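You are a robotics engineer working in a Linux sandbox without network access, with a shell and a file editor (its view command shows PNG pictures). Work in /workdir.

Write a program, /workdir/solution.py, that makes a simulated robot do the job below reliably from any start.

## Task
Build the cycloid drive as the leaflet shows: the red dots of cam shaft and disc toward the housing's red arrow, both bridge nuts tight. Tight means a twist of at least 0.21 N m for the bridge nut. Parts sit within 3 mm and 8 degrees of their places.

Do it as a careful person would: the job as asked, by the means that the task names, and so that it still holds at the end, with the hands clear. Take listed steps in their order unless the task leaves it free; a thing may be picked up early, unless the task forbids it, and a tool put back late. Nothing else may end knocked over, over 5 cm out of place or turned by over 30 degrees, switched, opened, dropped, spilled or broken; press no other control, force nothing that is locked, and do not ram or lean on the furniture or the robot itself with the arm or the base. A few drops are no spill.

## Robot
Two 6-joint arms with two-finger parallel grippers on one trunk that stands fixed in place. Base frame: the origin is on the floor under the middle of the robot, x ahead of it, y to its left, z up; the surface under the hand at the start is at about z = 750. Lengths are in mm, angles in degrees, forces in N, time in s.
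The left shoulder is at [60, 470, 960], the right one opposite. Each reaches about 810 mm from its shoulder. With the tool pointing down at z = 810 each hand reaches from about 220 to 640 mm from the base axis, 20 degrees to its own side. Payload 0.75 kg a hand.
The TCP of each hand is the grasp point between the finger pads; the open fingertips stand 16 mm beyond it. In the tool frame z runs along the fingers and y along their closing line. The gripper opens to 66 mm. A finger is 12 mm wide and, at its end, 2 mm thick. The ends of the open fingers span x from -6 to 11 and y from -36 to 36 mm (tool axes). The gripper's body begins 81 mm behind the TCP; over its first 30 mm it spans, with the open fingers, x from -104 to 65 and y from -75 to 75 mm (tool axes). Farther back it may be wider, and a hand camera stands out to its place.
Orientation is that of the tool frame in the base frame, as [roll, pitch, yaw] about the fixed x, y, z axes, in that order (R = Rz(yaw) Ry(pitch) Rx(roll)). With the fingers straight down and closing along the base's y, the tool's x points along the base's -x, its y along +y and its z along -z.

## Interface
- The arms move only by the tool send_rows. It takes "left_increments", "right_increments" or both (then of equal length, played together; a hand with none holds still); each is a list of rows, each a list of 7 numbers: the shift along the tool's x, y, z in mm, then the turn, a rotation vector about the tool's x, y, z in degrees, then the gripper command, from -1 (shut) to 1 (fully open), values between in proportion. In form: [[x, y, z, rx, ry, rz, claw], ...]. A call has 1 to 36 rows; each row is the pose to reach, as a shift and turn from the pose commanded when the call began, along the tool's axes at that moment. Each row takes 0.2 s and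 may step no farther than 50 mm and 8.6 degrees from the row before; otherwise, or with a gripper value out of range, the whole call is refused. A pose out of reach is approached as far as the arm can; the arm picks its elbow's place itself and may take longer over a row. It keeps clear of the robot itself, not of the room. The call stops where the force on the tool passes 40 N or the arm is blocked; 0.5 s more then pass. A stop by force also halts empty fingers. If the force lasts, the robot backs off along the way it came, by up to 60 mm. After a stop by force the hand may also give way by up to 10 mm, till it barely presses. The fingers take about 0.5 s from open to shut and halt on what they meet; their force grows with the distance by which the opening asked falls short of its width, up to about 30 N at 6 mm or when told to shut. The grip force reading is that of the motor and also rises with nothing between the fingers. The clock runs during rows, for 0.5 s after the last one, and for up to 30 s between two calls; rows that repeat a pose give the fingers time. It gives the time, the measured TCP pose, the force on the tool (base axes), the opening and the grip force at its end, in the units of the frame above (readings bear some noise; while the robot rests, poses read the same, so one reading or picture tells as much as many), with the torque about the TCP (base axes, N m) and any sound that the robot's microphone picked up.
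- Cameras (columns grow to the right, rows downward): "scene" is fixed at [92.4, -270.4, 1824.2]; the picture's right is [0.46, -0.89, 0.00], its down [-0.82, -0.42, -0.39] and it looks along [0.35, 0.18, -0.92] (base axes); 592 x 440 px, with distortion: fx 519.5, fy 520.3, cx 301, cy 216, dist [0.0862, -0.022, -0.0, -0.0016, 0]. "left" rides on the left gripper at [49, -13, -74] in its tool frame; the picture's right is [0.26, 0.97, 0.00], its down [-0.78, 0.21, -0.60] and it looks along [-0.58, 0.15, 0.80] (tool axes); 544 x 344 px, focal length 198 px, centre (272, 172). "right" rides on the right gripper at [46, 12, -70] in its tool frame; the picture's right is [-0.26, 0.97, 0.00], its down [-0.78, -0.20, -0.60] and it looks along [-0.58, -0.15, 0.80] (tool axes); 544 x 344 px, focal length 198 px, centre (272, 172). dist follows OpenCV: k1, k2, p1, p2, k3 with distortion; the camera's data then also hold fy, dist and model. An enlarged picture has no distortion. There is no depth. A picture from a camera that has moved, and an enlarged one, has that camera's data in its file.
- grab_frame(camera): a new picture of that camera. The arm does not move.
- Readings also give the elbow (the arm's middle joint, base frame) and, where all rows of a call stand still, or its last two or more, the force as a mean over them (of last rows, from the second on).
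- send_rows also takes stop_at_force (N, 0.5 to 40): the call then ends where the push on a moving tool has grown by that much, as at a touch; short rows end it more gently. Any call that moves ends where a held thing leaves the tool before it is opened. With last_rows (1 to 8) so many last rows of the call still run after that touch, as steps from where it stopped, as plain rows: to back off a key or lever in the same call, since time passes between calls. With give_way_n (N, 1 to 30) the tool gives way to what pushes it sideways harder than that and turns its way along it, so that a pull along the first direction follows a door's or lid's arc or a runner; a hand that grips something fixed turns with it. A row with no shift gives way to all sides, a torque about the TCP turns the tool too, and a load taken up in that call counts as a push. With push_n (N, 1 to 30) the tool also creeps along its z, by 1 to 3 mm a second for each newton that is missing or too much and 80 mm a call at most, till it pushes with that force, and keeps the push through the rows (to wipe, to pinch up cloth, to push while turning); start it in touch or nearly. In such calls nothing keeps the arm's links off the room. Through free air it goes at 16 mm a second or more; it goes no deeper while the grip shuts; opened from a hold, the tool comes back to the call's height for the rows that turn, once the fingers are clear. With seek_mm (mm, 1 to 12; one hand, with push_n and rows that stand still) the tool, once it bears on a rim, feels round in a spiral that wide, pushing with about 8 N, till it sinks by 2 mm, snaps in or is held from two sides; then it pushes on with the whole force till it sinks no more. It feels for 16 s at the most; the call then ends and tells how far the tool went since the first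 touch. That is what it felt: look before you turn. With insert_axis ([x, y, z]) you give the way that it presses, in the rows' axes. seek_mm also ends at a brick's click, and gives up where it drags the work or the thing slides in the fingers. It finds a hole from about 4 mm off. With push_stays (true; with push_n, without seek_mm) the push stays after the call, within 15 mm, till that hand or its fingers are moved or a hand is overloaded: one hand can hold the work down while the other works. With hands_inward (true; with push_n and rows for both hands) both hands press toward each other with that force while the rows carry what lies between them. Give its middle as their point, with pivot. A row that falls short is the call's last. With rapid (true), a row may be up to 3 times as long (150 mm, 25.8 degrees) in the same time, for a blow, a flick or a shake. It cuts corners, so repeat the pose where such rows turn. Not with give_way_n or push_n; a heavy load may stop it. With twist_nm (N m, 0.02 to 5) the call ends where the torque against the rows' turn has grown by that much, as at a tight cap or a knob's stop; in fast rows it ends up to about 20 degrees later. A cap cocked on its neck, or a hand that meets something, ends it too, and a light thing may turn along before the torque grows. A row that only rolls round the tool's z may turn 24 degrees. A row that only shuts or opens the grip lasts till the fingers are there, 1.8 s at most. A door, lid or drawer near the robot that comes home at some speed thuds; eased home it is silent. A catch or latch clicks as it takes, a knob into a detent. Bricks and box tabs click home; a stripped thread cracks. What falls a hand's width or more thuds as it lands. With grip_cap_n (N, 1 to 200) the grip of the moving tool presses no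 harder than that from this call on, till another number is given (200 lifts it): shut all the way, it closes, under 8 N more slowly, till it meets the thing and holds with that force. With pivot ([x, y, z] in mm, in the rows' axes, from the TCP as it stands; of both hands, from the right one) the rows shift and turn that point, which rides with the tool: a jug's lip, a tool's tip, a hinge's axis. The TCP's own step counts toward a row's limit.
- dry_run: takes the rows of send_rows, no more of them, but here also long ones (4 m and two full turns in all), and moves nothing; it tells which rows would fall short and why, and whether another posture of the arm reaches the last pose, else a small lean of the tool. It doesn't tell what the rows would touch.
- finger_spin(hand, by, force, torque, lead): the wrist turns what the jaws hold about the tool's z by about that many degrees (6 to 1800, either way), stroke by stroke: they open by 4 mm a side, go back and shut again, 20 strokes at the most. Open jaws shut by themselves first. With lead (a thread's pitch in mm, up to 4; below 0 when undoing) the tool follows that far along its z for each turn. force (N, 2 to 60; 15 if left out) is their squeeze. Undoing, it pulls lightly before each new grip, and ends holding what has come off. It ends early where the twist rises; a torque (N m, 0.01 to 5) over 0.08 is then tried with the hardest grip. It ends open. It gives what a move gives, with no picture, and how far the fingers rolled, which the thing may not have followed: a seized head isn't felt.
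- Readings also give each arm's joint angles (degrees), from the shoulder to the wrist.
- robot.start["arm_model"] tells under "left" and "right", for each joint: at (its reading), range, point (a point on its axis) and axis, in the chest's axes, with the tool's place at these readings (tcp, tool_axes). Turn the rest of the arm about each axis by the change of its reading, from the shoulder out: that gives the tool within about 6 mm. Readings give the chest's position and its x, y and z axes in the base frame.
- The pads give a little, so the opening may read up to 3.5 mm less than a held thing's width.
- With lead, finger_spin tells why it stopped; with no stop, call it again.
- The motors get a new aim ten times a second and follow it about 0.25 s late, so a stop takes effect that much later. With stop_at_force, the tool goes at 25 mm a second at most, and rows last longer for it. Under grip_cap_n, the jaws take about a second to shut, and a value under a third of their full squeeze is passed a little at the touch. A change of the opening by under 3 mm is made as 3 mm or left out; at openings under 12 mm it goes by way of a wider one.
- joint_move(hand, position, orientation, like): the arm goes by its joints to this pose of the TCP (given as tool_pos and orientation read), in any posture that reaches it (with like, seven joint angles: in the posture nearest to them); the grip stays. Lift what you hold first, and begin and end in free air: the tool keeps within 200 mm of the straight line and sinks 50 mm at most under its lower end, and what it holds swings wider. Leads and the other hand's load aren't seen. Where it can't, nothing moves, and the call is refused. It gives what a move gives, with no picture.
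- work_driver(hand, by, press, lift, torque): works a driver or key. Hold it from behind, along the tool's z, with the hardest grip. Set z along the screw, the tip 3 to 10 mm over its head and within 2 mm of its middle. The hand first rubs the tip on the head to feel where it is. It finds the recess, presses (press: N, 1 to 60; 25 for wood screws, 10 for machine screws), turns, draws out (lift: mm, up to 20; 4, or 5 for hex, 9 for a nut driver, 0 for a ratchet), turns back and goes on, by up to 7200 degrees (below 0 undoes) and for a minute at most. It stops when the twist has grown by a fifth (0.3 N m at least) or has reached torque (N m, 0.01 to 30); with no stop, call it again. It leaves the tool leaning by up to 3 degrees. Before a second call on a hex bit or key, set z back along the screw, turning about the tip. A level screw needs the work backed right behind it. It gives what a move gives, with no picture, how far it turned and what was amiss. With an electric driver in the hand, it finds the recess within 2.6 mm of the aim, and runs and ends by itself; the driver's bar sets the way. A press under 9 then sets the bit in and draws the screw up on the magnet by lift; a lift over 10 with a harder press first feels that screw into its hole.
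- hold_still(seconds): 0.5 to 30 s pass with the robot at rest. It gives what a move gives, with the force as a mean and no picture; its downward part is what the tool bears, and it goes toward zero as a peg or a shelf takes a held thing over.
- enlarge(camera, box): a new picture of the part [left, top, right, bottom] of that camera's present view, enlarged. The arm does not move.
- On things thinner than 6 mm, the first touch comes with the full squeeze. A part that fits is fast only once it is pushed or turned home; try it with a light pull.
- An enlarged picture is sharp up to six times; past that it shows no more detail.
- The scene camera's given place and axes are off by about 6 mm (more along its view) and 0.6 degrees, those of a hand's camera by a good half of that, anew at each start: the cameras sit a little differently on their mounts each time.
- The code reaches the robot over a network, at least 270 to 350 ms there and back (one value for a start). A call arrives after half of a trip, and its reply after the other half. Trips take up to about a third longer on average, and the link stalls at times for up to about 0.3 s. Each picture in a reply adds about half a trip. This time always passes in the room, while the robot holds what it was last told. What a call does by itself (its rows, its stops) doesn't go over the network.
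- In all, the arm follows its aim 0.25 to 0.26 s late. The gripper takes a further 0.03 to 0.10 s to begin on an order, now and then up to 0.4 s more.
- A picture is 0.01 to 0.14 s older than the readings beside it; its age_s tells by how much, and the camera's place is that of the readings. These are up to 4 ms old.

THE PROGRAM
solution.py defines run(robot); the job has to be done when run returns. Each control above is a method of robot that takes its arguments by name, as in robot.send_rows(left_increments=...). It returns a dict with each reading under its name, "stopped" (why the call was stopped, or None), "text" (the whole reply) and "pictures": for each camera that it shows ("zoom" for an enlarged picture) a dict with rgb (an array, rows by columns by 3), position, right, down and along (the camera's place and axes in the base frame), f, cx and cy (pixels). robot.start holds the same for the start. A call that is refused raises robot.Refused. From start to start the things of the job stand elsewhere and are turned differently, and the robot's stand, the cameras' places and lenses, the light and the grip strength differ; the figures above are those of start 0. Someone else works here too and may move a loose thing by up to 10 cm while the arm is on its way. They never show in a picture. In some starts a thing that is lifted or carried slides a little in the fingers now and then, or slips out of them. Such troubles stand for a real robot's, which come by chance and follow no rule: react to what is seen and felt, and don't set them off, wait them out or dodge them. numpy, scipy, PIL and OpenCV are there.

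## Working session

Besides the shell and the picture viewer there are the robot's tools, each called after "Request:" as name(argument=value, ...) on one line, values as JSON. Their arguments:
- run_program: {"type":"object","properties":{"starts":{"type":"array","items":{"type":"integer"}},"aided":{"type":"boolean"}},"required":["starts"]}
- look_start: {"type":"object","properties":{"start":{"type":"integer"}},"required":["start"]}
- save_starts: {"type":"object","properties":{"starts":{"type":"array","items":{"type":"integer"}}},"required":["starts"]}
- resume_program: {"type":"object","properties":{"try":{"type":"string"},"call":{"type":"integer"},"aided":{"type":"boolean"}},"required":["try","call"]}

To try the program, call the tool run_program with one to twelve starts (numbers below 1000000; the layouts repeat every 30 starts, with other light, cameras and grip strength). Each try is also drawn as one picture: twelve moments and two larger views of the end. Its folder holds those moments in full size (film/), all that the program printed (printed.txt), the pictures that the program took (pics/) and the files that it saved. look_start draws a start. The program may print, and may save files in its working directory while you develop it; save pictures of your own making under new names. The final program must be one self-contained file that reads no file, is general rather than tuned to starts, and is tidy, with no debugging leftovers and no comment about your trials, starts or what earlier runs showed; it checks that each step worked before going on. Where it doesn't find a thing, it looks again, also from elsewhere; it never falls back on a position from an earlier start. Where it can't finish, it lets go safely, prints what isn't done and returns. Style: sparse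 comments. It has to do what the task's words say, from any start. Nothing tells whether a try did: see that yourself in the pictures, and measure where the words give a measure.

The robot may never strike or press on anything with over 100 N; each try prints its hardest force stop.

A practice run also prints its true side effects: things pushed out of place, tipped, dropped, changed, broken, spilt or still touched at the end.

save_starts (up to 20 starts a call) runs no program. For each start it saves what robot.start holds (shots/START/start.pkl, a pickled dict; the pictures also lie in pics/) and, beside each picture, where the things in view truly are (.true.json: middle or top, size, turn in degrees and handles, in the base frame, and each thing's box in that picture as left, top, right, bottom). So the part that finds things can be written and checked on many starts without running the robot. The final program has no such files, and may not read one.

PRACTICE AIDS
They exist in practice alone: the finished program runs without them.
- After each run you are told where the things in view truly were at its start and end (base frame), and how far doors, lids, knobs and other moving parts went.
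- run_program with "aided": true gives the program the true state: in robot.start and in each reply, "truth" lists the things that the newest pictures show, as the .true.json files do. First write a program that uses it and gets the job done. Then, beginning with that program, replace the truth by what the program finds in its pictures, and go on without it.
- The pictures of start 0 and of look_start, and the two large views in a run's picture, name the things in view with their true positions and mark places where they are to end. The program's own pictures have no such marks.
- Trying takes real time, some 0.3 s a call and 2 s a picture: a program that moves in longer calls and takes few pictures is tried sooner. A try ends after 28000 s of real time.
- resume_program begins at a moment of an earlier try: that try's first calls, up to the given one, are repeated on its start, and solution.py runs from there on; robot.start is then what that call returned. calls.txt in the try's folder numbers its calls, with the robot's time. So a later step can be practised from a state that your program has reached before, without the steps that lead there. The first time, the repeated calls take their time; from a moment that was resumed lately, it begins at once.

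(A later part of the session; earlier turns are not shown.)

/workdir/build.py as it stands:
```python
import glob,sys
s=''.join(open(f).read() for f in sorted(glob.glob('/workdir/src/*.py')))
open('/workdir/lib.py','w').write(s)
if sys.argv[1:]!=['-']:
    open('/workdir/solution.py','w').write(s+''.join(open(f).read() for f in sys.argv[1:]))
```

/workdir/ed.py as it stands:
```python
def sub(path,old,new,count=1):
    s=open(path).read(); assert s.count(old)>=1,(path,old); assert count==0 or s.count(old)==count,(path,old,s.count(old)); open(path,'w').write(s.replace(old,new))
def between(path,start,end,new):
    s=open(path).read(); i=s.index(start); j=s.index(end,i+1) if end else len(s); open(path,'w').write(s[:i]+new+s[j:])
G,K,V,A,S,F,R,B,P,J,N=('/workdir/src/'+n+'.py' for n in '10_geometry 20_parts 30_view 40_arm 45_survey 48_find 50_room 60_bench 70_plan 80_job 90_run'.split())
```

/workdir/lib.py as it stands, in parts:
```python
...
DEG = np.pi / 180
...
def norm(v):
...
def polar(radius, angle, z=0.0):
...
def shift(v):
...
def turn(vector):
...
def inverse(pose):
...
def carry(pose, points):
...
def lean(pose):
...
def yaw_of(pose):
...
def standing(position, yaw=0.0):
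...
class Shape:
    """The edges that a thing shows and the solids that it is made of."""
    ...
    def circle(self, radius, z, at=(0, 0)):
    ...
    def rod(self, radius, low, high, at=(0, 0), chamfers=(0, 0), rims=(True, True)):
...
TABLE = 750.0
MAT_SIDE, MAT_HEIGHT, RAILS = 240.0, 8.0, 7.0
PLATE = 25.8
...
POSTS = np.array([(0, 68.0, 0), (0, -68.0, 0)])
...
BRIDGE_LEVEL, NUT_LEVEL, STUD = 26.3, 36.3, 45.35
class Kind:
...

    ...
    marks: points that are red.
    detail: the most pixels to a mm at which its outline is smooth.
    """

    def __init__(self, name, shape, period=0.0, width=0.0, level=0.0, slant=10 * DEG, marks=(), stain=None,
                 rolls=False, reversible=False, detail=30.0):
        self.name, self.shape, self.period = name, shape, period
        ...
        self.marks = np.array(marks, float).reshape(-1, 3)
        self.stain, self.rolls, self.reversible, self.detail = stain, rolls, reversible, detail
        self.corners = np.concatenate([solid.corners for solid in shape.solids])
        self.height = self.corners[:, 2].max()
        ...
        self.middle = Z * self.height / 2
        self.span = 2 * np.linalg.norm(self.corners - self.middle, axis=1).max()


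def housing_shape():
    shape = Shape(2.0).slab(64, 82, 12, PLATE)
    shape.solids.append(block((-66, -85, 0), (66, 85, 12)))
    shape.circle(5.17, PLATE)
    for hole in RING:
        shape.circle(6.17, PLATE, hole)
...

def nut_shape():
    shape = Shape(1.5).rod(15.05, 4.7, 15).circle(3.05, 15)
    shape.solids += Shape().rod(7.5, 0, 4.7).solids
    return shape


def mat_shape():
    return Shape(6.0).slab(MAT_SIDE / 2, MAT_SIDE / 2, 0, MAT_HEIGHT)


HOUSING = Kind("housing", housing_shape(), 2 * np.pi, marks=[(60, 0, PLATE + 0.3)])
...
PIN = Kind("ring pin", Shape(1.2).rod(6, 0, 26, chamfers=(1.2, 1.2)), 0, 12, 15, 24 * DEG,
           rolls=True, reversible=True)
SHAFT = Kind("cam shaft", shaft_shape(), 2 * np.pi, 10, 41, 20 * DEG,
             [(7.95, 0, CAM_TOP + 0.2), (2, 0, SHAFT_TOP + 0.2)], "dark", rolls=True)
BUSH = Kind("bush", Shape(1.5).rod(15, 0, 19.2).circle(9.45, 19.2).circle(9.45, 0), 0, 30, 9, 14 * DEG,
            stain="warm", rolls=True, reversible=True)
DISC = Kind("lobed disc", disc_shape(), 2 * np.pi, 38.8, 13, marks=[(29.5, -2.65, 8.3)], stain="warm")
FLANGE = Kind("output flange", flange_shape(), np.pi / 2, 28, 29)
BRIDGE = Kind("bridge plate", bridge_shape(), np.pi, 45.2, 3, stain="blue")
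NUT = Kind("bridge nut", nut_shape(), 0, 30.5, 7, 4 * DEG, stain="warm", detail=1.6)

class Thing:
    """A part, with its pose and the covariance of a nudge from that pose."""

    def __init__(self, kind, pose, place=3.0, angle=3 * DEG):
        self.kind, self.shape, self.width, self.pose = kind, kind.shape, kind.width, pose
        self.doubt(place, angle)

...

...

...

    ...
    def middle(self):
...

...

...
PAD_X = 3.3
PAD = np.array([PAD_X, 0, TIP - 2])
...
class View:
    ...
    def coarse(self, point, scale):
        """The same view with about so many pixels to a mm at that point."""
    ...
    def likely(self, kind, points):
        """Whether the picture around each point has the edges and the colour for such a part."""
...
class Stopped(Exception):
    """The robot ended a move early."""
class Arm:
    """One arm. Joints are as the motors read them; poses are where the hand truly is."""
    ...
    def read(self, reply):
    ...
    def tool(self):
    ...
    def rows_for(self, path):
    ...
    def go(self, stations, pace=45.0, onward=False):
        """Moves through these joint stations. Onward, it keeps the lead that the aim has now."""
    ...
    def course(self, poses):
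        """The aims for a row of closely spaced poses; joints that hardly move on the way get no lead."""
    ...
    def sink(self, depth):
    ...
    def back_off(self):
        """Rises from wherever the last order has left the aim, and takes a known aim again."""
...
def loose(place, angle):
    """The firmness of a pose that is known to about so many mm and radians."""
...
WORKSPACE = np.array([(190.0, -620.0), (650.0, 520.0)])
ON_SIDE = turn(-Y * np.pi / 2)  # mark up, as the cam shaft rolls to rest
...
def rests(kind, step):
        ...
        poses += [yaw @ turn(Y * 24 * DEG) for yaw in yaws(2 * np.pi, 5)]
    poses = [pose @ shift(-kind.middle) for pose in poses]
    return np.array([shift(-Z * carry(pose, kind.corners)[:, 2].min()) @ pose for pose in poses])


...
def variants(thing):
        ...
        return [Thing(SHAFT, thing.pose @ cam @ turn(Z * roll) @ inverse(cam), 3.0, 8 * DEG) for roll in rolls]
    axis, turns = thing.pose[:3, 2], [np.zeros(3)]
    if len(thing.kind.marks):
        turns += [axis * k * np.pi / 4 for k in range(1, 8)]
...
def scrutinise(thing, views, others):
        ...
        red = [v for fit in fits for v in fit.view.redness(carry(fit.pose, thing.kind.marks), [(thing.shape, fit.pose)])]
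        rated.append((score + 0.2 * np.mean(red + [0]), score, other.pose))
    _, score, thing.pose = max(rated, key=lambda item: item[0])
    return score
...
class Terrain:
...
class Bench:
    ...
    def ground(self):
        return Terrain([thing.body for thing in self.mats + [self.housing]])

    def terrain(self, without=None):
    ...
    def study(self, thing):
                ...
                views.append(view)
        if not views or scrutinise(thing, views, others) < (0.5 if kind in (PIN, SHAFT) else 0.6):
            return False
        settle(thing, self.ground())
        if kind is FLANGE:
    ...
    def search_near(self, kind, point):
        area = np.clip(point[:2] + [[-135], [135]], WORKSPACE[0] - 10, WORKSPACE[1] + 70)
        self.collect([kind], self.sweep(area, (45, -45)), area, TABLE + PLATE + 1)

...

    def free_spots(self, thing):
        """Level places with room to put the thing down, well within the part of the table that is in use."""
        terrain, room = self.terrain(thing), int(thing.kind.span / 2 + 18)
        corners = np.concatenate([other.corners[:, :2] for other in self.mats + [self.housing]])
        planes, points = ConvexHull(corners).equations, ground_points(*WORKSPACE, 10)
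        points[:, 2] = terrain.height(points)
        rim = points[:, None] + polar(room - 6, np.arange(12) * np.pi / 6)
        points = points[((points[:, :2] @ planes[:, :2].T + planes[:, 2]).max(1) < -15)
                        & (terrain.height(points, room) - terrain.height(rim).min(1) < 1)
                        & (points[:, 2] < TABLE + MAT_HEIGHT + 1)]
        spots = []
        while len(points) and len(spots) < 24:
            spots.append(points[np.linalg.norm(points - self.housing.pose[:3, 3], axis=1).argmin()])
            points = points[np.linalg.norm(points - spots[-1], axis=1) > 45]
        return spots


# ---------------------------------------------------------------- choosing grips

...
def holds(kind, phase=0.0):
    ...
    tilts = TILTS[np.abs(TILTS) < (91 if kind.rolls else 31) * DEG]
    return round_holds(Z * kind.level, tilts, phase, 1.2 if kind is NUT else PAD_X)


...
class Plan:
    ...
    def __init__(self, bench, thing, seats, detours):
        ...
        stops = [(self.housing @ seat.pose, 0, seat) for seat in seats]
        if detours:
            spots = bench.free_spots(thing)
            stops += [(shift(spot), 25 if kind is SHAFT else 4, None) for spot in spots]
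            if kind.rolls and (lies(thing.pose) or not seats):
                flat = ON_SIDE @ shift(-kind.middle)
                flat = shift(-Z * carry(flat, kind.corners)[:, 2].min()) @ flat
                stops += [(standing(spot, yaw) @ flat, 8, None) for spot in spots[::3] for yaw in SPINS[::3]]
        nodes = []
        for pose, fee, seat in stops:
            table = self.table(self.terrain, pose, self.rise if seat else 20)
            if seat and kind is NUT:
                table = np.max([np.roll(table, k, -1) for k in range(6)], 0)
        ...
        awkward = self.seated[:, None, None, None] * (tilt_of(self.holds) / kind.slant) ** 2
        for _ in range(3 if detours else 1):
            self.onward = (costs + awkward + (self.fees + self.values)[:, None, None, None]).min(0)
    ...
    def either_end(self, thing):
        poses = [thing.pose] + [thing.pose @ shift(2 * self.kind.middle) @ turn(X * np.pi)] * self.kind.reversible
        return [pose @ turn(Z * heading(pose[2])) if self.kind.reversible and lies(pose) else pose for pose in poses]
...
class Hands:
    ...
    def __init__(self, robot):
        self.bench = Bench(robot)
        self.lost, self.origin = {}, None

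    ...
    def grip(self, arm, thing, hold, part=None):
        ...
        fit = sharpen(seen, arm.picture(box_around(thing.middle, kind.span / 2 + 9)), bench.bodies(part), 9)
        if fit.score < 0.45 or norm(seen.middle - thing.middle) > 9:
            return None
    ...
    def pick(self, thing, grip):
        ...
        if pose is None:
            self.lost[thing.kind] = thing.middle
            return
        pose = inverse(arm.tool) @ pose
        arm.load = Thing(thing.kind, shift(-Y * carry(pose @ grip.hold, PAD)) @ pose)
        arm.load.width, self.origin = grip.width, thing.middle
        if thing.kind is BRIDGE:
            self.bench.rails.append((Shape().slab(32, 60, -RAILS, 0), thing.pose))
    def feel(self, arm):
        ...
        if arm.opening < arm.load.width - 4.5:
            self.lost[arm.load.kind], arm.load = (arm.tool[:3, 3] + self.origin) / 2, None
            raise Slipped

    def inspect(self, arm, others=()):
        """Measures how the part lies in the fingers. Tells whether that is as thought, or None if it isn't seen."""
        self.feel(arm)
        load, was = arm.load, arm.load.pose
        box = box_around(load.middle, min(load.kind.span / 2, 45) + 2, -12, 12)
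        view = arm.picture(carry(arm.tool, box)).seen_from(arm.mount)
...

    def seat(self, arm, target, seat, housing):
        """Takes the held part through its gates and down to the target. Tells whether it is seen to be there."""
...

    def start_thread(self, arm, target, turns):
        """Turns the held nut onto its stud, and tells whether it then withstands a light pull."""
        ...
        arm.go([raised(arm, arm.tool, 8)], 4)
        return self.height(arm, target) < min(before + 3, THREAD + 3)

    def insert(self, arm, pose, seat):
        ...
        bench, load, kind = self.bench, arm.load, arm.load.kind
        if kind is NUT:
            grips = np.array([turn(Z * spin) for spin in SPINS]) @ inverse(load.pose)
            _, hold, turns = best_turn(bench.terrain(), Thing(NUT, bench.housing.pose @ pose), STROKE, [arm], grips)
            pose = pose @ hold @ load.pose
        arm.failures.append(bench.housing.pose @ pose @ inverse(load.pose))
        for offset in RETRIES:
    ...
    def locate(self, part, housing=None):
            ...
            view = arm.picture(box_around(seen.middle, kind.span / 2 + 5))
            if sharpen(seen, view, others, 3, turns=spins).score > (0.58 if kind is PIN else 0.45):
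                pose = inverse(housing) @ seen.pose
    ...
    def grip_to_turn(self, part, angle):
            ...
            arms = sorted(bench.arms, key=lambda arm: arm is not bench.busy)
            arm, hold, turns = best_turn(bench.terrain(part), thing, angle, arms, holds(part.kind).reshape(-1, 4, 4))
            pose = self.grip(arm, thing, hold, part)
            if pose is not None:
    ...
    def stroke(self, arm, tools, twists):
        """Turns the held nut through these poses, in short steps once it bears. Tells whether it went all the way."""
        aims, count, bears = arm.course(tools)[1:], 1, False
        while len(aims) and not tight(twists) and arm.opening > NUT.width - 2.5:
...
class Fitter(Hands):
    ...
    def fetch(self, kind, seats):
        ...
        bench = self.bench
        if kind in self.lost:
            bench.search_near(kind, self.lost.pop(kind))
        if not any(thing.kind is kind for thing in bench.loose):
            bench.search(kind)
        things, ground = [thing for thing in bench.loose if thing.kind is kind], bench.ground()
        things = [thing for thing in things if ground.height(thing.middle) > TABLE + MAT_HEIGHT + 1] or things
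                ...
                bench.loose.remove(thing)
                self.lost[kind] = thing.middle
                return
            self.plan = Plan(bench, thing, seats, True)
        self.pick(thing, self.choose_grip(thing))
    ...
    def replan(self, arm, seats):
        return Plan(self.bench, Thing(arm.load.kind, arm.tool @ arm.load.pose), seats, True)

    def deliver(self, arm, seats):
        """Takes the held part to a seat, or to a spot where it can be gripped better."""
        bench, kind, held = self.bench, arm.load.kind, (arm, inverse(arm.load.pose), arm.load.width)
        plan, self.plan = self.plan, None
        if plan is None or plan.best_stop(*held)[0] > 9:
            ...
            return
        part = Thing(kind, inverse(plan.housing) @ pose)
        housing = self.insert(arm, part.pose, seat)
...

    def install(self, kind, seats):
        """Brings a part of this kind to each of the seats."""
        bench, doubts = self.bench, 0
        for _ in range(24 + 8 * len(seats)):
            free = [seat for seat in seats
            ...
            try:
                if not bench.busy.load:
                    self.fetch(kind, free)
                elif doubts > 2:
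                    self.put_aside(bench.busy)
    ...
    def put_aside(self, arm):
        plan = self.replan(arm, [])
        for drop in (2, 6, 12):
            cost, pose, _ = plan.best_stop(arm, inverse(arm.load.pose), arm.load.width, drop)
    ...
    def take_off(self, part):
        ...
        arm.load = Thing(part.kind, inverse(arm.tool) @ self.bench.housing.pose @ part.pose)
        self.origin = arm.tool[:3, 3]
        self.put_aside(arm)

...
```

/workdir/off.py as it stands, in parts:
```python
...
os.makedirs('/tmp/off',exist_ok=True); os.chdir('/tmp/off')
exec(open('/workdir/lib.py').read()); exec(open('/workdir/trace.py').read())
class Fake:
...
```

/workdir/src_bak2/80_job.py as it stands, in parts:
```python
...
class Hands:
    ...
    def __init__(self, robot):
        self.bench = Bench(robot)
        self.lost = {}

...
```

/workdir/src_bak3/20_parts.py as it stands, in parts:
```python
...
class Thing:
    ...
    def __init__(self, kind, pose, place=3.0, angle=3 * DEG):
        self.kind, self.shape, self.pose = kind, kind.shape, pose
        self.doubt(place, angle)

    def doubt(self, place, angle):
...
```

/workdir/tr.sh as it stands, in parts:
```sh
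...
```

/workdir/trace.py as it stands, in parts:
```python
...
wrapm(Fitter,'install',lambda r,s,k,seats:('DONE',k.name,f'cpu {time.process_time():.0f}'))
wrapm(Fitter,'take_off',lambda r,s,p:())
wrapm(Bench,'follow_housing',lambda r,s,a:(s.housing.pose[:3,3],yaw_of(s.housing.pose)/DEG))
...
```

View /workdir/v/m.png

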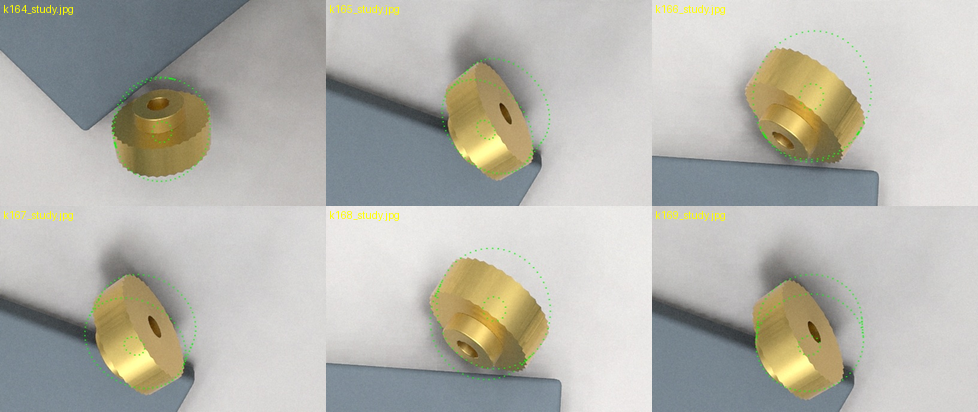

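```bash
cd /workdir; ./tr.sh 037_start43 820 900 | head -14; echo; grep -v "jog\|line_up" runs/037_start43/trace.txt | tail -42 | cut -c1-170 | head -34
```

```text
   820 #410   set_down [260. -30. 750.] 0 0
   820 #410   any_grip 0.4 right width 12 at [ 0.  0. 16.] hand tilt 0
   831 #414   see grip ring pin k57 sc 0.65 sh 1.00 d [-0.47  0.17 -0.05 -0.07 -0.19  0.  ]
   840 #419   grip right ring pin [260. -30. 763.] lean 0 tilt 0 [-0.87 -1.11 -0.2  -0.06  0.2   0.  ] F[-0. -2.  0.] op10.4
   852 #426   enter True 8 [-0.88  0.07  4.61  0.51  0.25]
   854 #427   press True [-0.41  0.12 -0.14  0.19  0.07] F[-2. -0. 11.] op10.4
   854 #428   seat True [ 0.18  0.29 -0.03  0.54  0.05]
   854 #428   insert True F[-2. -0. 11.] op10.4
   859 #431   locate (array([0.13, 0.28, 0.53]), 0.4) ring pin yaw 150.1 

  1965 #996   wiggle F[-1. -1. 10.] op45.4
  1965 #996   enter True 19.05 [ 0.2   1.03 15.94  0.7   1.04]
  1970 #998   press True [ 0.19  2.04  0.67  0.45 -0.13] F[-7. -8. 22.] op44.0
  1970 #999   held bridge plate k153 sc 0.66 sh 0.71 d [ -5.62  -0.38 -13.02   3.76   9.89  -1.27]
  1970 #999   inspect False [-3.33  0.02  2.9 ] [-0.18  0.08 -0.98]
  1970 #999   seat False [-0.16  7.39 13.57 11.    1.14]
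  1973 #1000 STOPPED send_rows stopped in row 8 (right hand): the force on the tool passed its limit at 40 N (the readings are from after the stop); the commanded pose is
  1973 #1000 ASTRAY right 10 from [ 49.  41.  83.   2.  55. -58.] aim [ 43.  37.  84.  15.  58. -69.] is [ 46.  41.  83.   9.  59. -66.] rep [ 45.8  29.7   0.   93.8   9.
  1976 #1002   insert raised Stopped('stopped in row 8 (right hand): the force on the tool passed its limit at 40 N (the readings are from after the stop); the commanded 
  1976 #1002   best_stop right inf seat [ 358. -136.  802.] 0
  1976 #1002   install raised ValueError('not enough values to unpack (expected 5, got 0)')
  1976 #1002 Traceback (most recent call last):
  File "solution.py", line 2400, in run
    R=Rec2(robot); _run(R); verdict(R)
                   ~~~~^^^
  File "solution.py", line 2247, in run
    steps[0][1]()
    ~~~~~~~~~~~^^
  File "solution.py", line 2391, in g
    def g(s): f(s); dump(s,name[4:])
              ~^^^
  File "solution.py", line 2213, in fit_bridge
    self.install(BRIDGE, [Seat(BRIDGE_LEVEL * Z, 0, (STUD - BRIDGE_LEVEL,))])
    ~~~~~~~~~~~~^^^^^^^^^^^^^^^^^^^^^^^^^^^^^^^^^^^^^^^^^^^^^^^^^^^^^^^^^^^^^
  File "solution.py", line 2305, in g
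    try: r=f(*a,**k)
           ~^^^^^^^^
  File "solution.py", line 2152, in install
    self.deliver(bench.busy, free)
    ~~~~~~~~~~~~^^^^^^^^^^^^^^^^^^
  File "solution.py", line 2117, in deliver
    self.put_aside(arm)
    ~~~~~~~~~~~~~~^^^^^
  File "solution.py", line 2159, in put_aside
```

```bash
cd /workdir; ./tr.sh 037_start43 960 1210 | cut -c1-150 | tail -22; grep -n "cam shaft'\]" runs/037_start43/trace.txt | head -2;  grep "enter\|held bridge\|press\|seat " runs/037_start43/trace.txt | tail -12 | cut -c1-140
```

```text
  1078 #550   study cam shaft k62 n2 sc 0.48 [507.69 126.71 752.2 ] lean 84.6 d [  4.58  -0.66  -5.01 -38.44 -35.86  -1.08]
  1090 #554   study cam shaft k64 n2 sc 0.49 [503.47 127.47 753.54] lean 90.2 d [-0.    0.34 -0.95 15.55 14.08  1.35]
  1090 #554   collect ['cam shaft'] []
  1090 #554   collect ['ring pin'] [(363, 248, 771, 0, 0.66)]
  1090 #554   search ring pin
  1090 #554   any_grip 5.0 left width 12 at [-0.  0. 16.] hand tilt 7
  1116 #557   see grip ring pin k66 sc 0.83 sh 1.00 d [ 0.81 -0.9   0.25 -0.04 -0.39  0.  ]
  1123 #561   grip left ring pin [363. 248. 771.] lean 0 tilt 7 [-0.3   1.01 -0.57 -0.05 -0.4  -0.08] F[-2.  1.  4.] op10.6
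  1140 #569   set_down [260. -30. 750.] 0 0
  1140 #569   any_grip 0.6 right width 12 at [-0.  0. 16.] hand tilt 0
  1151 #573   see grip ring pin k68 sc 0.68 sh 1.00 d [-0.63  0.48  0.2   0.   -0.19 -0.  ]
  1158 #577   grip right ring pin [261. -31. 763.] lean 0 tilt 0 [-0.08 -1.41 -0.81 -0.46  0.    0.09] F[1. 1. 5.] op10.4
  1181 #588   wiggle F[-2. -1. 15.] op10.6
  1181 #588   enter False 8 [ 3.06  2.61  6.87  0.32 -0.2 ]
  1181 #588   seat False [ 3.06  2.61  6.87  0.32 -0.2 ]
  1200 #597   wiggle F[ 1. -0.  5.] op10.6
  1200 #597   enter True 8 [-1.56  0.27  0.18  0.87  0.19]
  1202 #598   press True [-1.2   0.49 -0.17  0.37  0.17] F[ 2.  3. 13.] op10.6
  1202 #599   seat True [-0.03  0.89 -0.49  0.28  0.14]
  1202 #599   insert True F[ 2.  3. 13.] op10.6
  1206 #602   locate (array([-0.25,  0.19,  0.66]), 0.2) ring pin yaw -164.8 
  1206 #602   install DONE ring pin cpu 148
14:   359 #182   collect ['cam shaft'] []
261:  1090 #554   collect ['cam shaft'] []
  1880 #950   best_stop right 0.1 seat [ 358. -137.  778.] 0
  1900 #961   enter True 27.900000000000006 [-0.85 -0.66 22.83  0.86  0.05]
  1903 #962   press True [ 0.73  0.4  -0.19  0.44  0.24] F[1. 2. 8.] op27.2
  1903 #963   seat True [ 0.81  0.59 -0.17  0.24  0.18]
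  1945 #987   best_stop right 0.3 seat [ 358. -136.  802.] 0
  1945 #987   best_stop right 0.3 seat [ 358. -136.  802.] 0
  1949 #989   held bridge plate k151 sc 0.83 sh 0.76 d [-0.13  0.16 -0.29  0.79  0.15 -0.03]
  1965 #996   enter True 19.05 [ 0.2   1.03 15.94  0.7   1.04]
  1970 #998   press True [ 0.19  2.04  0.67  0.45 -0.13] F[-7. -8. 22.] op44.0
  1970 #999   held bridge plate k153 sc 0.66 sh 0.71 d [ -5.62  -0.38 -13.02   3.76   9.89  -1.27]
  1970 #999   seat False [-0.16  7.39 13.57 11.    1.14]
  1976 #1002   best_stop right inf seat [ 358. -136.  802.] 0
```

```bash
cd /workdir; cat runs/03[57]*/trace.txt | grep "see locate" | sed -E 's/.*see locate ([a-z ]+) k[0-9]+ sc ([0-9.]+).*/\1:\2/' | python3 -c "
import sys,collections,numpy as np
d=collections.defaultdict(list)
for l in sys.stdin: k,v=l.split(':'); d[k].append(float(v))
for k,v in d.items(): v=sorted(v); print(k,len(v),v[:9],np.median(v))"
for f in runs/03[57]*/trace.txt; do grep -A2 "held bridge plate" $f | grep " seat " ; done | cut -c14-70 | tr '\n' ';'
```

```text
ring pin 213 [0.68, 0.69, 0.7, 0.72, 0.72, 0.72, 0.72, 0.73, 0.74] 0.86
cam shaft 128 [0.55, 0.57, 0.57, 0.58, 0.58, 0.58, 0.58, 0.59, 0.59] 0.7
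bush 18 [0.72, 0.74, 0.8, 0.81, 0.81, 0.82, 0.82, 0.82, 0.83] 0.83
lobed disc 18 [0.81, 0.81, 0.81, 0.81, 0.82, 0.82, 0.82, 0.83, 0.83] 0.83
output flange 22 [0.65, 0.68, 0.73, 0.73, 0.74, 0.74, 0.75, 0.75, 0.75] 0.76
bridge plate 17 [0.86, 0.86, 0.86, 0.88, 0.88, 0.88, 0.89, 0.9, 0.9] 0.9
bridge nut 79 [0.75, 0.76, 0.77, 0.78, 0.78, 0.79, 0.79, 0.79, 0.8] 0.83
 seat True [-0.06  0.    0.66  0.45  0.06]; seat True [ 0.47 -0.33  0.03  0.62 -0.31]; seat True [-0.43 -0.43  0.71  0.32 -0.07]; seat True [0.27 0.28 0.79 0.55 0.04]; seat True [ 0.96  0.29  0.12  0.64 -0.2 ]; seat True [-0.37  1.29  0.17  0.09  0.03]; seat True [-0.72 -0.44  0.59  0.48 -0.02]; seat True [ 1.11 -0.54  0.32  0.25 -0.4 ]; seat True [-1.37 -1.29  1.    0.53 -0.09]; seat True [-0.16 -0.31  1.05  0.67  0.31]; seat True [-0.81 -0.63  0.62  0.34  0.2 ]; seat True [ 1.57 -0.77  0.26  0.39  0.25]; seat True [ 1.12 -0.36  0.65  0.33 -0.01]; seat True [-1.19  0.85  1.12  0.59 -0.02]; seat False [-0.16  7.39 13.57 11.    1.14]; seat True [-0.17  0.2  -0.09  0.31 -0.05]; seat True [-1.31 -0.68  1.05  0.41 -0.02]; seat True [-0.85 -0.72  0.38  0.43 -0.05];
```

```bash
cd /workdir; cat > /tmp/e.py <<'EOF'
exec(open('/workdir/ed.py').read())
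# parts
sub(K,'''    detail: the most pixels to a mm at which its outline is smooth.
''','''    detail: the most pixels to a mm at which its outline is smooth.
    least: the score from which close looks count as having seen it.
''')
sub(K,'reversible=False, detail=30.0):','reversible=False, detail=30.0, least=0.6):')
sub(K,'''        self.stain, self.rolls, self.reversible, self.detail = stain, rolls, reversible, detail
''','''        self.stain, self.detail, self.least = stain, detail, least
        self.rolls, self.reversible = rolls, reversible
''')
sub(K,'''        self.span = 2 * np.linalg.norm(self.corners - self.middle, axis=1).max()
''','''        self.span = 2 * np.linalg.norm(self.corners - self.middle, axis=1).max()
        self.flip = shift(2 * self.middle) @ turn(X * np.pi)

    def resting(self, axes):
        """The pose with these axes in which it rests over the origin."""
        pose = axes @ shift(-self.middle)
        return shift(-Z * carry(pose, self.corners)[:, 2].min()) @ pose
''')
between(K,'def nut_shape','def mat_shape','''def nut_shape():
    return Shape(1.5).rod(15.05, 4.7, 15).rod(7.5, 0, 4.7).circle(3.05, 15).circle(3.05, 0)


''')
sub(K,'           rolls=True, reversible=True)\nSHAFT','           rolls=True, reversible=True, least=0.5)\nSHAFT')
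sub(K,'"dark", rolls=True)','"dark", rolls=True, least=0.42)')
sub(K,'stain="warm", detail=1.6)','stain="warm", rolls=True, detail=1.6)')
sub(K,'''        self.kind, self.shape, self.width, self.pose = kind, kind.shape, kind.width, pose
''','''        self.kind, self.shape, self.pose = kind, kind.shape, pose
        self.width, self.origin = kind.width, None
''')
sub(K,'''    """A part, with its pose and the covariance of a nudge from that pose."""''','''    """A part, with its pose and the covariance of a nudge from that pose.

    A held one has its pose in the tool's frame, a width between the fingers, and an origin that it was taken from.
    """''')
# find
sub(F,'''    poses = [pose @ shift(-kind.middle) for pose in poses]
    return np.array([shift(-Z * carry(pose, kind.corners)[:, 2].min()) @ pose for pose in poses])
''','''    return np.array([kind.resting(pose) for pose in poses])
''')
sub(F,'''    axis, turns = thing.pose[:3, 2], [np.zeros(3)]
''','''    if thing.kind is NUT:
        return [Thing(NUT, pose, 3.0, 8 * DEG) for pose in (thing.pose, thing.pose @ NUT.flip)]
    axis, turns = thing.pose[:3, 2], [np.zeros(3)]
''')
sub(F,'''        rated.append((score + 0.2 * np.mean(red + [0]), score, other.pose))
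''','''        collar = thing.kind is NUT and other.pose[2, 2] < -0.7
        rated.append((score + 0.2 * np.mean(red + [0]) + 0.06 * collar, score, other.pose))
''')
# bench
sub(B,'''        return Terrain([thing.body for thing in self.mats + [self.housing]])
''','''        return Terrain([thing.body for thing in self.mats + [self.housing] + self.assembly()])
''')
sub(B,'''        if not views or scrutinise(thing, views, others) < (0.5 if kind in (PIN, SHAFT) else 0.6):
            return False
''','''        if not views or scrutinise(thing, views, others) < kind.least:
            return False
        if kind.stain in ("warm", "blue") and not any(view.coarse(thing.middle, 1.0).likely(kind, thing.middle[None])
                                                      for view in views):
            return False
''')
sub(B,'area, TABLE + PLATE + 1)','area, TABLE + PLATE + NUT_LEVEL + 1)')
between(B,'    def free_spots',None,'''    def free_spots(self, thing):
        """Level places with room to put the thing down: some between the arms, and more around the housing."""
        terrain, room = self.terrain(thing), int(thing.kind.span / 2 + 10)
        corners = np.concatenate([other.corners[:, :2] for other in self.mats + [self.housing]])
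        planes, points = ConvexHull(corners).equations, ground_points(*WORKSPACE, 10)
        points[:, 2] = terrain.height(points)
        rim = points[:, None] + polar(room - 4, np.arange(12) * np.pi / 6)
        points = points[((points[:, :2] @ planes[:, :2].T + planes[:, 2]).max(1) < 10)
                        & (terrain.height(rim, 4).max(1) - terrain.height(rim).min(1) < 1)
                        & (terrain.height(points, int(0.7 * room)) < points[:, 2] + 1)
                        & (points[:, 2] < TABLE + MAT_HEIGHT + 1)]
        spots, shoulders = [], np.array([arm.linkage.shoulder for arm in self.arms])
        while len(points) and len(spots) < 28:
            centres = shoulders if len(spots) < 8 else self.housing.pose[None, :3, 3]
            spots.append(points[np.linalg.norm(points[:, None] - centres, axis=2).max(1).argmin()])
            points = points[np.linalg.norm(points - spots[-1], axis=1) > 45]
        return spots
''')
# plan
sub(P,'''    return round_holds(Z * kind.level, tilts, phase, 1.2 if kind is NUT else PAD_X)
''','''    if kind is NUT:
        from_below = round_holds(Z * 9.5, tilts[np.abs(tilts) < 56 * DEG] + np.pi, phase)
        return np.concatenate([round_holds(Z * kind.level, tilts, phase, 1.2), from_below])
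    return round_holds(Z * kind.level, tilts, phase)
''')
between(P,'        if detours:\n','        nodes = []','''        if detours:
            spots = bench.free_spots(thing)
            stops += [(shift(spot), 25 if kind is SHAFT else 4, None) for spot in spots]
            if kind.rolls and (up[2] < 0.7 or not seats):
                flat = kind.resting(ON_SIDE)
                stops += [(standing(spot, yaw) @ flat, 8, None) for spot in spots[::3] for yaw in SPINS[::3]]
            if kind is NUT and up[2] < -0.7:
                stops += [(shift(spot) @ kind.flip, 4, None) for spot in spots[::3]]
        if thing.origin is not None:
            stops.append((thing.origin, 40, None))
''')
sub(P,'for _ in range(3 if detours else 1):','for _ in range(4 if detours else 1):')
sub(P,'[thing.pose @ shift(2 * self.kind.middle) @ turn(X * np.pi)] * self.kind.reversible','[thing.pose @ self.kind.flip] * self.kind.reversible')
sub(P,'''        nodes = []
''','''        if not stops:
            raise Unfinished(f"there is no room for the {kind.name}")
        nodes = []
''')
# job
sub(J,'self.lost, self.origin = {}, None','self.lost = {}')
sub(J,'if fit.score < 0.45 or norm','if fit.score < min(0.45, kind.least - 0.04) or norm')
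sub(J,'''            self.lost[thing.kind] = thing.middle
            return
        pose = inverse(arm.tool) @ pose
        arm.load = Thing(thing.kind, shift(-Y * carry(pose @ grip.hold, PAD)) @ pose)
        arm.load.width, self.origin = grip.width, thing.middle
''','''            self.lost[thing.kind] = thing
            return
        held = inverse(arm.tool) @ pose
        arm.load = Thing(thing.kind, shift(-Y * carry(held @ grip.hold, PAD)) @ held)
        arm.load.width, arm.load.origin = grip.width, pose
''')
sub(J,'''            self.lost[arm.load.kind], arm.load = (arm.tool[:3, 3] + self.origin) / 2, None
''','''            self.lost[arm.load.kind], arm.load = Thing(arm.load.kind, arm.tool @ arm.load.pose), None
''')
between(J,'    def seat(self','    def start_thread','''    def level(self, arm, others, limit):
        self.inspect(arm, others)
        return lean(arm.tool @ arm.load.pose) < limit

    def seat(self, arm, target, seat, housing):
        """Takes the held part through its gates and down to the target. Tells whether it is seen to be there."""
        others = [(HOUSING.shape, housing)] + [part.body for part in self.bench.assembly(housing)]
        if not all(self.enter(arm, target, gate) for gate in seat.gates):
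            return False
        if arm.load.kind is BRIDGE:
            arm.sink(max(0.0, self.height(arm, target) - seat.gates[0] + 7))
            if not self.level(arm, others, 2.8 * DEG):
                arm.go([raised(arm, target @ inverse(arm.load.pose), seat.gates[0] + 5)], 4)
                return False
        return ((self.press(arm, target) or arm.load.kind is FLANGE and self.mesh(arm, target))
                and self.level(arm, others, 7 * DEG) and (self.height(arm, target) < 3 or self.press(arm, target)))

''')
sub(J,'< min(before + 3, THREAD + 3)','< min(before + 4, THREAD + 4.5)')
sub(J,'.score > (0.58 if kind is PIN else 0.45)','.score > (0.45 if kind is SHAFT else 0.58)')
sub(J,'''            arm, hold, turns = best_turn(bench.terrain(part), thing, angle, arms, holds(part.kind).reshape(-1, 4, 4))
''','''            arm, hold, turns = best_turn(bench.terrain(part), thing, angle, arms, np.concatenate(holds(part.kind)[:13]))
''')
sub(J,'aims, count, bears = arm.course(tools)[1:], 1, False','aims, count, bears = arm.course(shift(-1.2 * Z) @ tools)[1:], 1, False')
sub(J,'''        if kind in self.lost:
            bench.search_near(kind, self.lost.pop(kind))
''','')
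sub(J,'''                self.lost[kind] = thing.middle
                return
''','''                self.lost[kind] = thing
                return
''')
sub(J,'''        return Plan(self.bench, Thing(arm.load.kind, arm.tool @ arm.load.pose), seats, True)
''','''        thing = copy.copy(arm.load)
        thing.pose = arm.tool @ thing.pose
        return Plan(self.bench, thing, seats, True)
''')
sub(J,'''        bench, kind, held = self.bench, arm.load.kind, (arm, inverse(arm.load.pose), arm.load.width)
''','''        self.feel(arm)
        kind, held = arm.load.kind, (arm, inverse(arm.load.pose), arm.load.width)
''')
between(J,'        part = Thing(kind, inverse(plan.housing) @ pose)','    def install','''        housing = self.insert(arm, inverse(plan.housing) @ pose, seat)
        if housing is not None:
            thing = Thing(kind, arm.tool @ arm.load.pose)
            self.bench.fitted.append(self.as_fitted(thing, seat))
            self.release(arm, arm.load.width + SNUG + 2)
            if not self.confirm(self.bench.fitted.pop(), housing if kind is PIN else None):
                self.lost[kind] = thing

    def as_fitted(self, thing, seat):
        return Thing(thing.kind, standing(seat.pose[:3, 3] + Z * (THREAD - 0.5) * (thing.kind is NUT),
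                                          yaw_of(inverse(self.bench.housing.pose) @ thing.pose)))

    def confirm(self, part, housing=None):
        """Looks for a part in its seat. Where it is seen, it counts as fitted, or as loose if it isn't home."""
        bench = self.bench
        bench.fitted.append(part)
        pose = self.locate(part, housing)
        if not sits(part, pose):
            bench.fitted.remove(part)
            if pose is not None:
                bench.loose.append(Thing(part.kind, bench.housing.pose @ pose))
        return pose is not None

    def recover(self, thing, seats):
        """Looks for a lost part where it last was: in a seat there, and then all around."""
        near = [seat for seat in seats if norm((carry(self.bench.housing.pose, seat.pose[:3, 3]) - thing.middle)[:2]) < 12]
        if not any(self.confirm(self.as_fitted(thing, seat)) for seat in near):
            self.bench.search_near(thing.kind, thing.middle)

''')
sub(J,'''                if not bench.busy.load:
                    self.fetch(kind, free)
''','''                if kind in self.lost:
                    self.recover(self.lost.pop(kind), free)
                elif not bench.busy.load:
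                    self.fetch(kind, free)
''')
sub(J,'''        plan = self.replan(arm, [])
''','''        self.feel(arm)
        plan = self.replan(arm, [])
''')
sub(J,'''        self.origin = arm.tool[:3, 3]
''','')
sub(J,'range(24 + 8 * len(seats))','range(32 + 8 * len(seats))')
EOF
python3 /tmp/e.py && python3 build.py - && cat g10.py | head -20
```

```text
exec(open('/workdir/why.py').read().split("if __name__")[0])
f,b=load(last('037_start36')); t=[t for t in b.loose if t.kind is NUT][0]
seats=[Seat(post + NUT_LEVEL * Z, 0, (STUD - NUT_LEVEL,)) for post in POSTS]
seats=[s for s in seats if all(norm(p.pose[:2,3]-s.pose[:2,3])>5 for p in b.fitted if p.kind is NUT)]
p=Plan(b,t,seats,True); print(t.middle,b.extent, p.onward.min((1,2)), p.table(p.terrain,t.pose,20).min((1,2)))
for s in seats: print((b.housing.pose@s.pose)[:3,3],p.table(p.terrain,b.housing.pose@s.pose,p.rise).min((1,2)))
for sp in b.free_spots(t): print(sp,p.table(p.terrain,shift(sp),20).min((1,2)))
```

```bash
cd /workdir; cat > /tmp/e.py <<'EOF'
exec(open('/workdir/ed.py').read())
sub(J,'''            self.bench.fitted.append(self.as_fitted(thing, seat))
''','')
sub(J,'self.confirm(self.bench.fitted.pop(), housing','self.confirm(self.as_fitted(thing, seat), housing')
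T='/workdir/trace.py'
sub(T,"wrapm(Fitter,'take_off'","wrapm(Fitter,'confirm',lambda r,s,p,h=None:(r,) if not(r and p in s.bench.fitted) else ())\nwrapm(Hands,'level',lambda r,s,a,o,l:(r,round(lean(a.tool@a.load.pose)/DEG,1)))\nwrapm(Fitter,'take_off'")
EOF
python3 /tmp/e.py; python3 build.py -; cat > g10.py <<'EOF'
exec(open('/workdir/why.py').read().split("if __name__")[0])
import time
for run in ('037_start36','037_start34','037_start33','037_start47'):
    f,b=load(last(run)); L=[t for t in b.loose if t.kind is NUT]
    seats=[Seat(post + NUT_LEVEL * Z, 0, (STUD - NUT_LEVEL,)) for post in POSTS]
    seats=[s for s in seats if all(norm(p.pose[:2,3]-s.pose[:2,3])>5 for p in b.fitted if p.kind is NUT)]
    t=L[0] if L else Thing(NUT,standing([543,372,750]))
    base=shift(t.pose[:3,3]*[1,1,0]+Z*b.ground().height(t.middle))
    for name,pose in [('up',base),('down',base@NUT.flip)]+[(f'edge{a}',base@turn(Z*a*DEG)@NUT.resting(ON_SIDE)) for a in (0,90,180,270)]:
        t.pose=pose; t0=time.time(); p=Plan(b,t,seats,True); g=p.any_grip(t); c,s,seat=p.best_stop(g.arm,g.hold,g.width)
        print(run,name,t.middle.round(),round(g.cost,1),g.arm.side,g.width,round(tilt_of(g.hold)/DEG),'->',s[:3,3].round(),round(lean(s)/DEG),seat is not None,round(time.time()-t0,1),'s')
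f,b=load(last('037_start43')); t=[t for t in b.loose if t.kind is BRIDGE][0]; print(b.free_spots(t))
EOF
python3 g10.py
```

```text
037_start36 up [582. 180. 766.] 5.7 left 30.5 14 -> [370. -50. 750.] 0 False 0.9 s
037_start36 down [582. 180. 766.] 28.4 left 30.5 135 -> [375.   5. 765.] 90 False 2.3 s
037_start36 edge0 [582. 180. 773.] 12.4 left 30.5 45 -> [370. -50. 750.] 0 False 1.6 s
037_start36 edge90 [582. 180. 773.] 21.9 left 30.5 90 -> [378.   0. 765.] 90 False 1.4 s
037_start36 edge180 [582. 180. 773.] 22.4 left 30.5 90 -> [378.   0. 765.] 90 False 2.1 s
037_start36 edge270 [582. 180. 773.] 10.4 left 30.5 45 -> [370. -50. 750.] 0 False 1.5 s
037_start34 up [388. 293. 766.] 0.5 left 30.5 0 -> [308.   9. 812.] 0 True 0.7 s
037_start34 down [388. 293. 766.] 24.3 left 30.5 142 -> [425. 205. 773.] 90 False 2.5 s
037_start34 edge0 [388. 293. 773.] 10.2 left 30.5 38 -> [360. 200. 758.] 0 False 2.3 s
037_start34 edge90 [388. 293. 773.] 11.3 left 30.5 38 -> [360. 200. 758.] 0 False 2.3 s
037_start34 edge180 [388. 293. 773.] 11.3 left 30.5 45 -> [360. 200. 758.] 0 False 1.6 s
037_start34 edge270 [388. 293. 773.] 9.7 left 30.5 38 -> [360. 200. 758.] 0 False 1.4 s
037_start33 up [522. 361. 766.] 1.1 left 30.5 0 -> [454.  66. 812.] 0 True 0.7 s
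037_start33 down [522. 361. 766.] 26.2 left 30.5 142 -> [ 335. -145.  765.] 90 False 1.8 s
037_start33 edge0 [522. 361. 773.] 12.9 left 30.5 45 -> [350. 150. 758.] 0 False 1.7 s
037_start33 edge90 [522. 361. 773.] 12.2 left 30.5 45 -> [350. 150. 758.] 0 False 1.5 s
037_start33 edge180 [522. 361. 773.] 21.1 left 30.5 90 -> [330.   8. 765.] 90 False 1.6 s
037_start33 edge270 [522. 361. 773.] 21.3 left 30.5 90 -> [478. 150. 773.] 90 False 1.7 s
037_start47 up [378. 314. 758.] 1.1 left 30.5 0 -> [357.  -4. 812.] 0 True 1.1 s
037_start47 down [378. 314. 758.] 32.8 left 30.5 180 -> [360. 140. 773.] 180 False 2.3 s
037_start47 edge0 [378. 314. 765.] 20.7 left 30.5 90 -> [365. 145. 773.] 90 False 1.8 s
037_start47 edge90 [378. 314. 765.] 12.0 left 30.5 52 -> [260.  90. 758.] 0 False 1.6 s
037_start47 edge180 [378. 314. 765.] 20.6 left 30.5 90 -> [365. 145. 773.] 90 False 1.6 s
037_start47 edge270 [378. 314. 765.] 20.8 left 30.5 90 -> [365. 145. 773.] 90 False 1.6 s
[array([ 320., -420.,  758.]), array([ 370., -420.,  758.]), array([ 320., -470.,  758.]), array([ 370., -470.,  758.])]
```

```bash
cd /workdir; cat > t11.py <<'EOF'

# practice only: let go of parts in mid-air
import random,re
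random.seed(os.getcwd())
DROPS={PIN:2,SHAFT:1,BUSH:1,DISC:1,FLANGE:1,BRIDGE:1,NUT:2}
_send=Arm.send
def send(a,path):
    k=a.load and a.load.kind
    if k and DROPS.get(k) and len(path)>12 and sys._getframe(2).f_code.co_name=='travel' and random.random()<(0.3 if k is PIN else 1):
        DROPS[k]-=1; n=random.randint(6,len(path)-3); _send(a,path[:n-3])
        rows=a.rows_for(path[n-3:n+2]); a.aim=path[n+1]; c=2*min(66,a.load.width+16)/66-1
        a.read(a.robot.send_rows(**{a.side+'_increments':np.c_[rows,[-1,-1,c,c,c]].tolist()})); at=a.tool[:3,3]
        a.send([a.aim]*3); a.back_off()
        r=a.robot.grab_frame(camera='scene')
        say('FORCED DROP',k.name,n,len(path),at.round(),[(t['centre'],t['tilt']) for t in r.get('truth',[]) if t['name']==k.name or k is BUSH and 'bush' in t['name']])
        raise Stopped('dropped')
    _send(a,path)
Arm.send=send
EOF
python3 build.py trace.py t11.py
```

```text
(no output)
```

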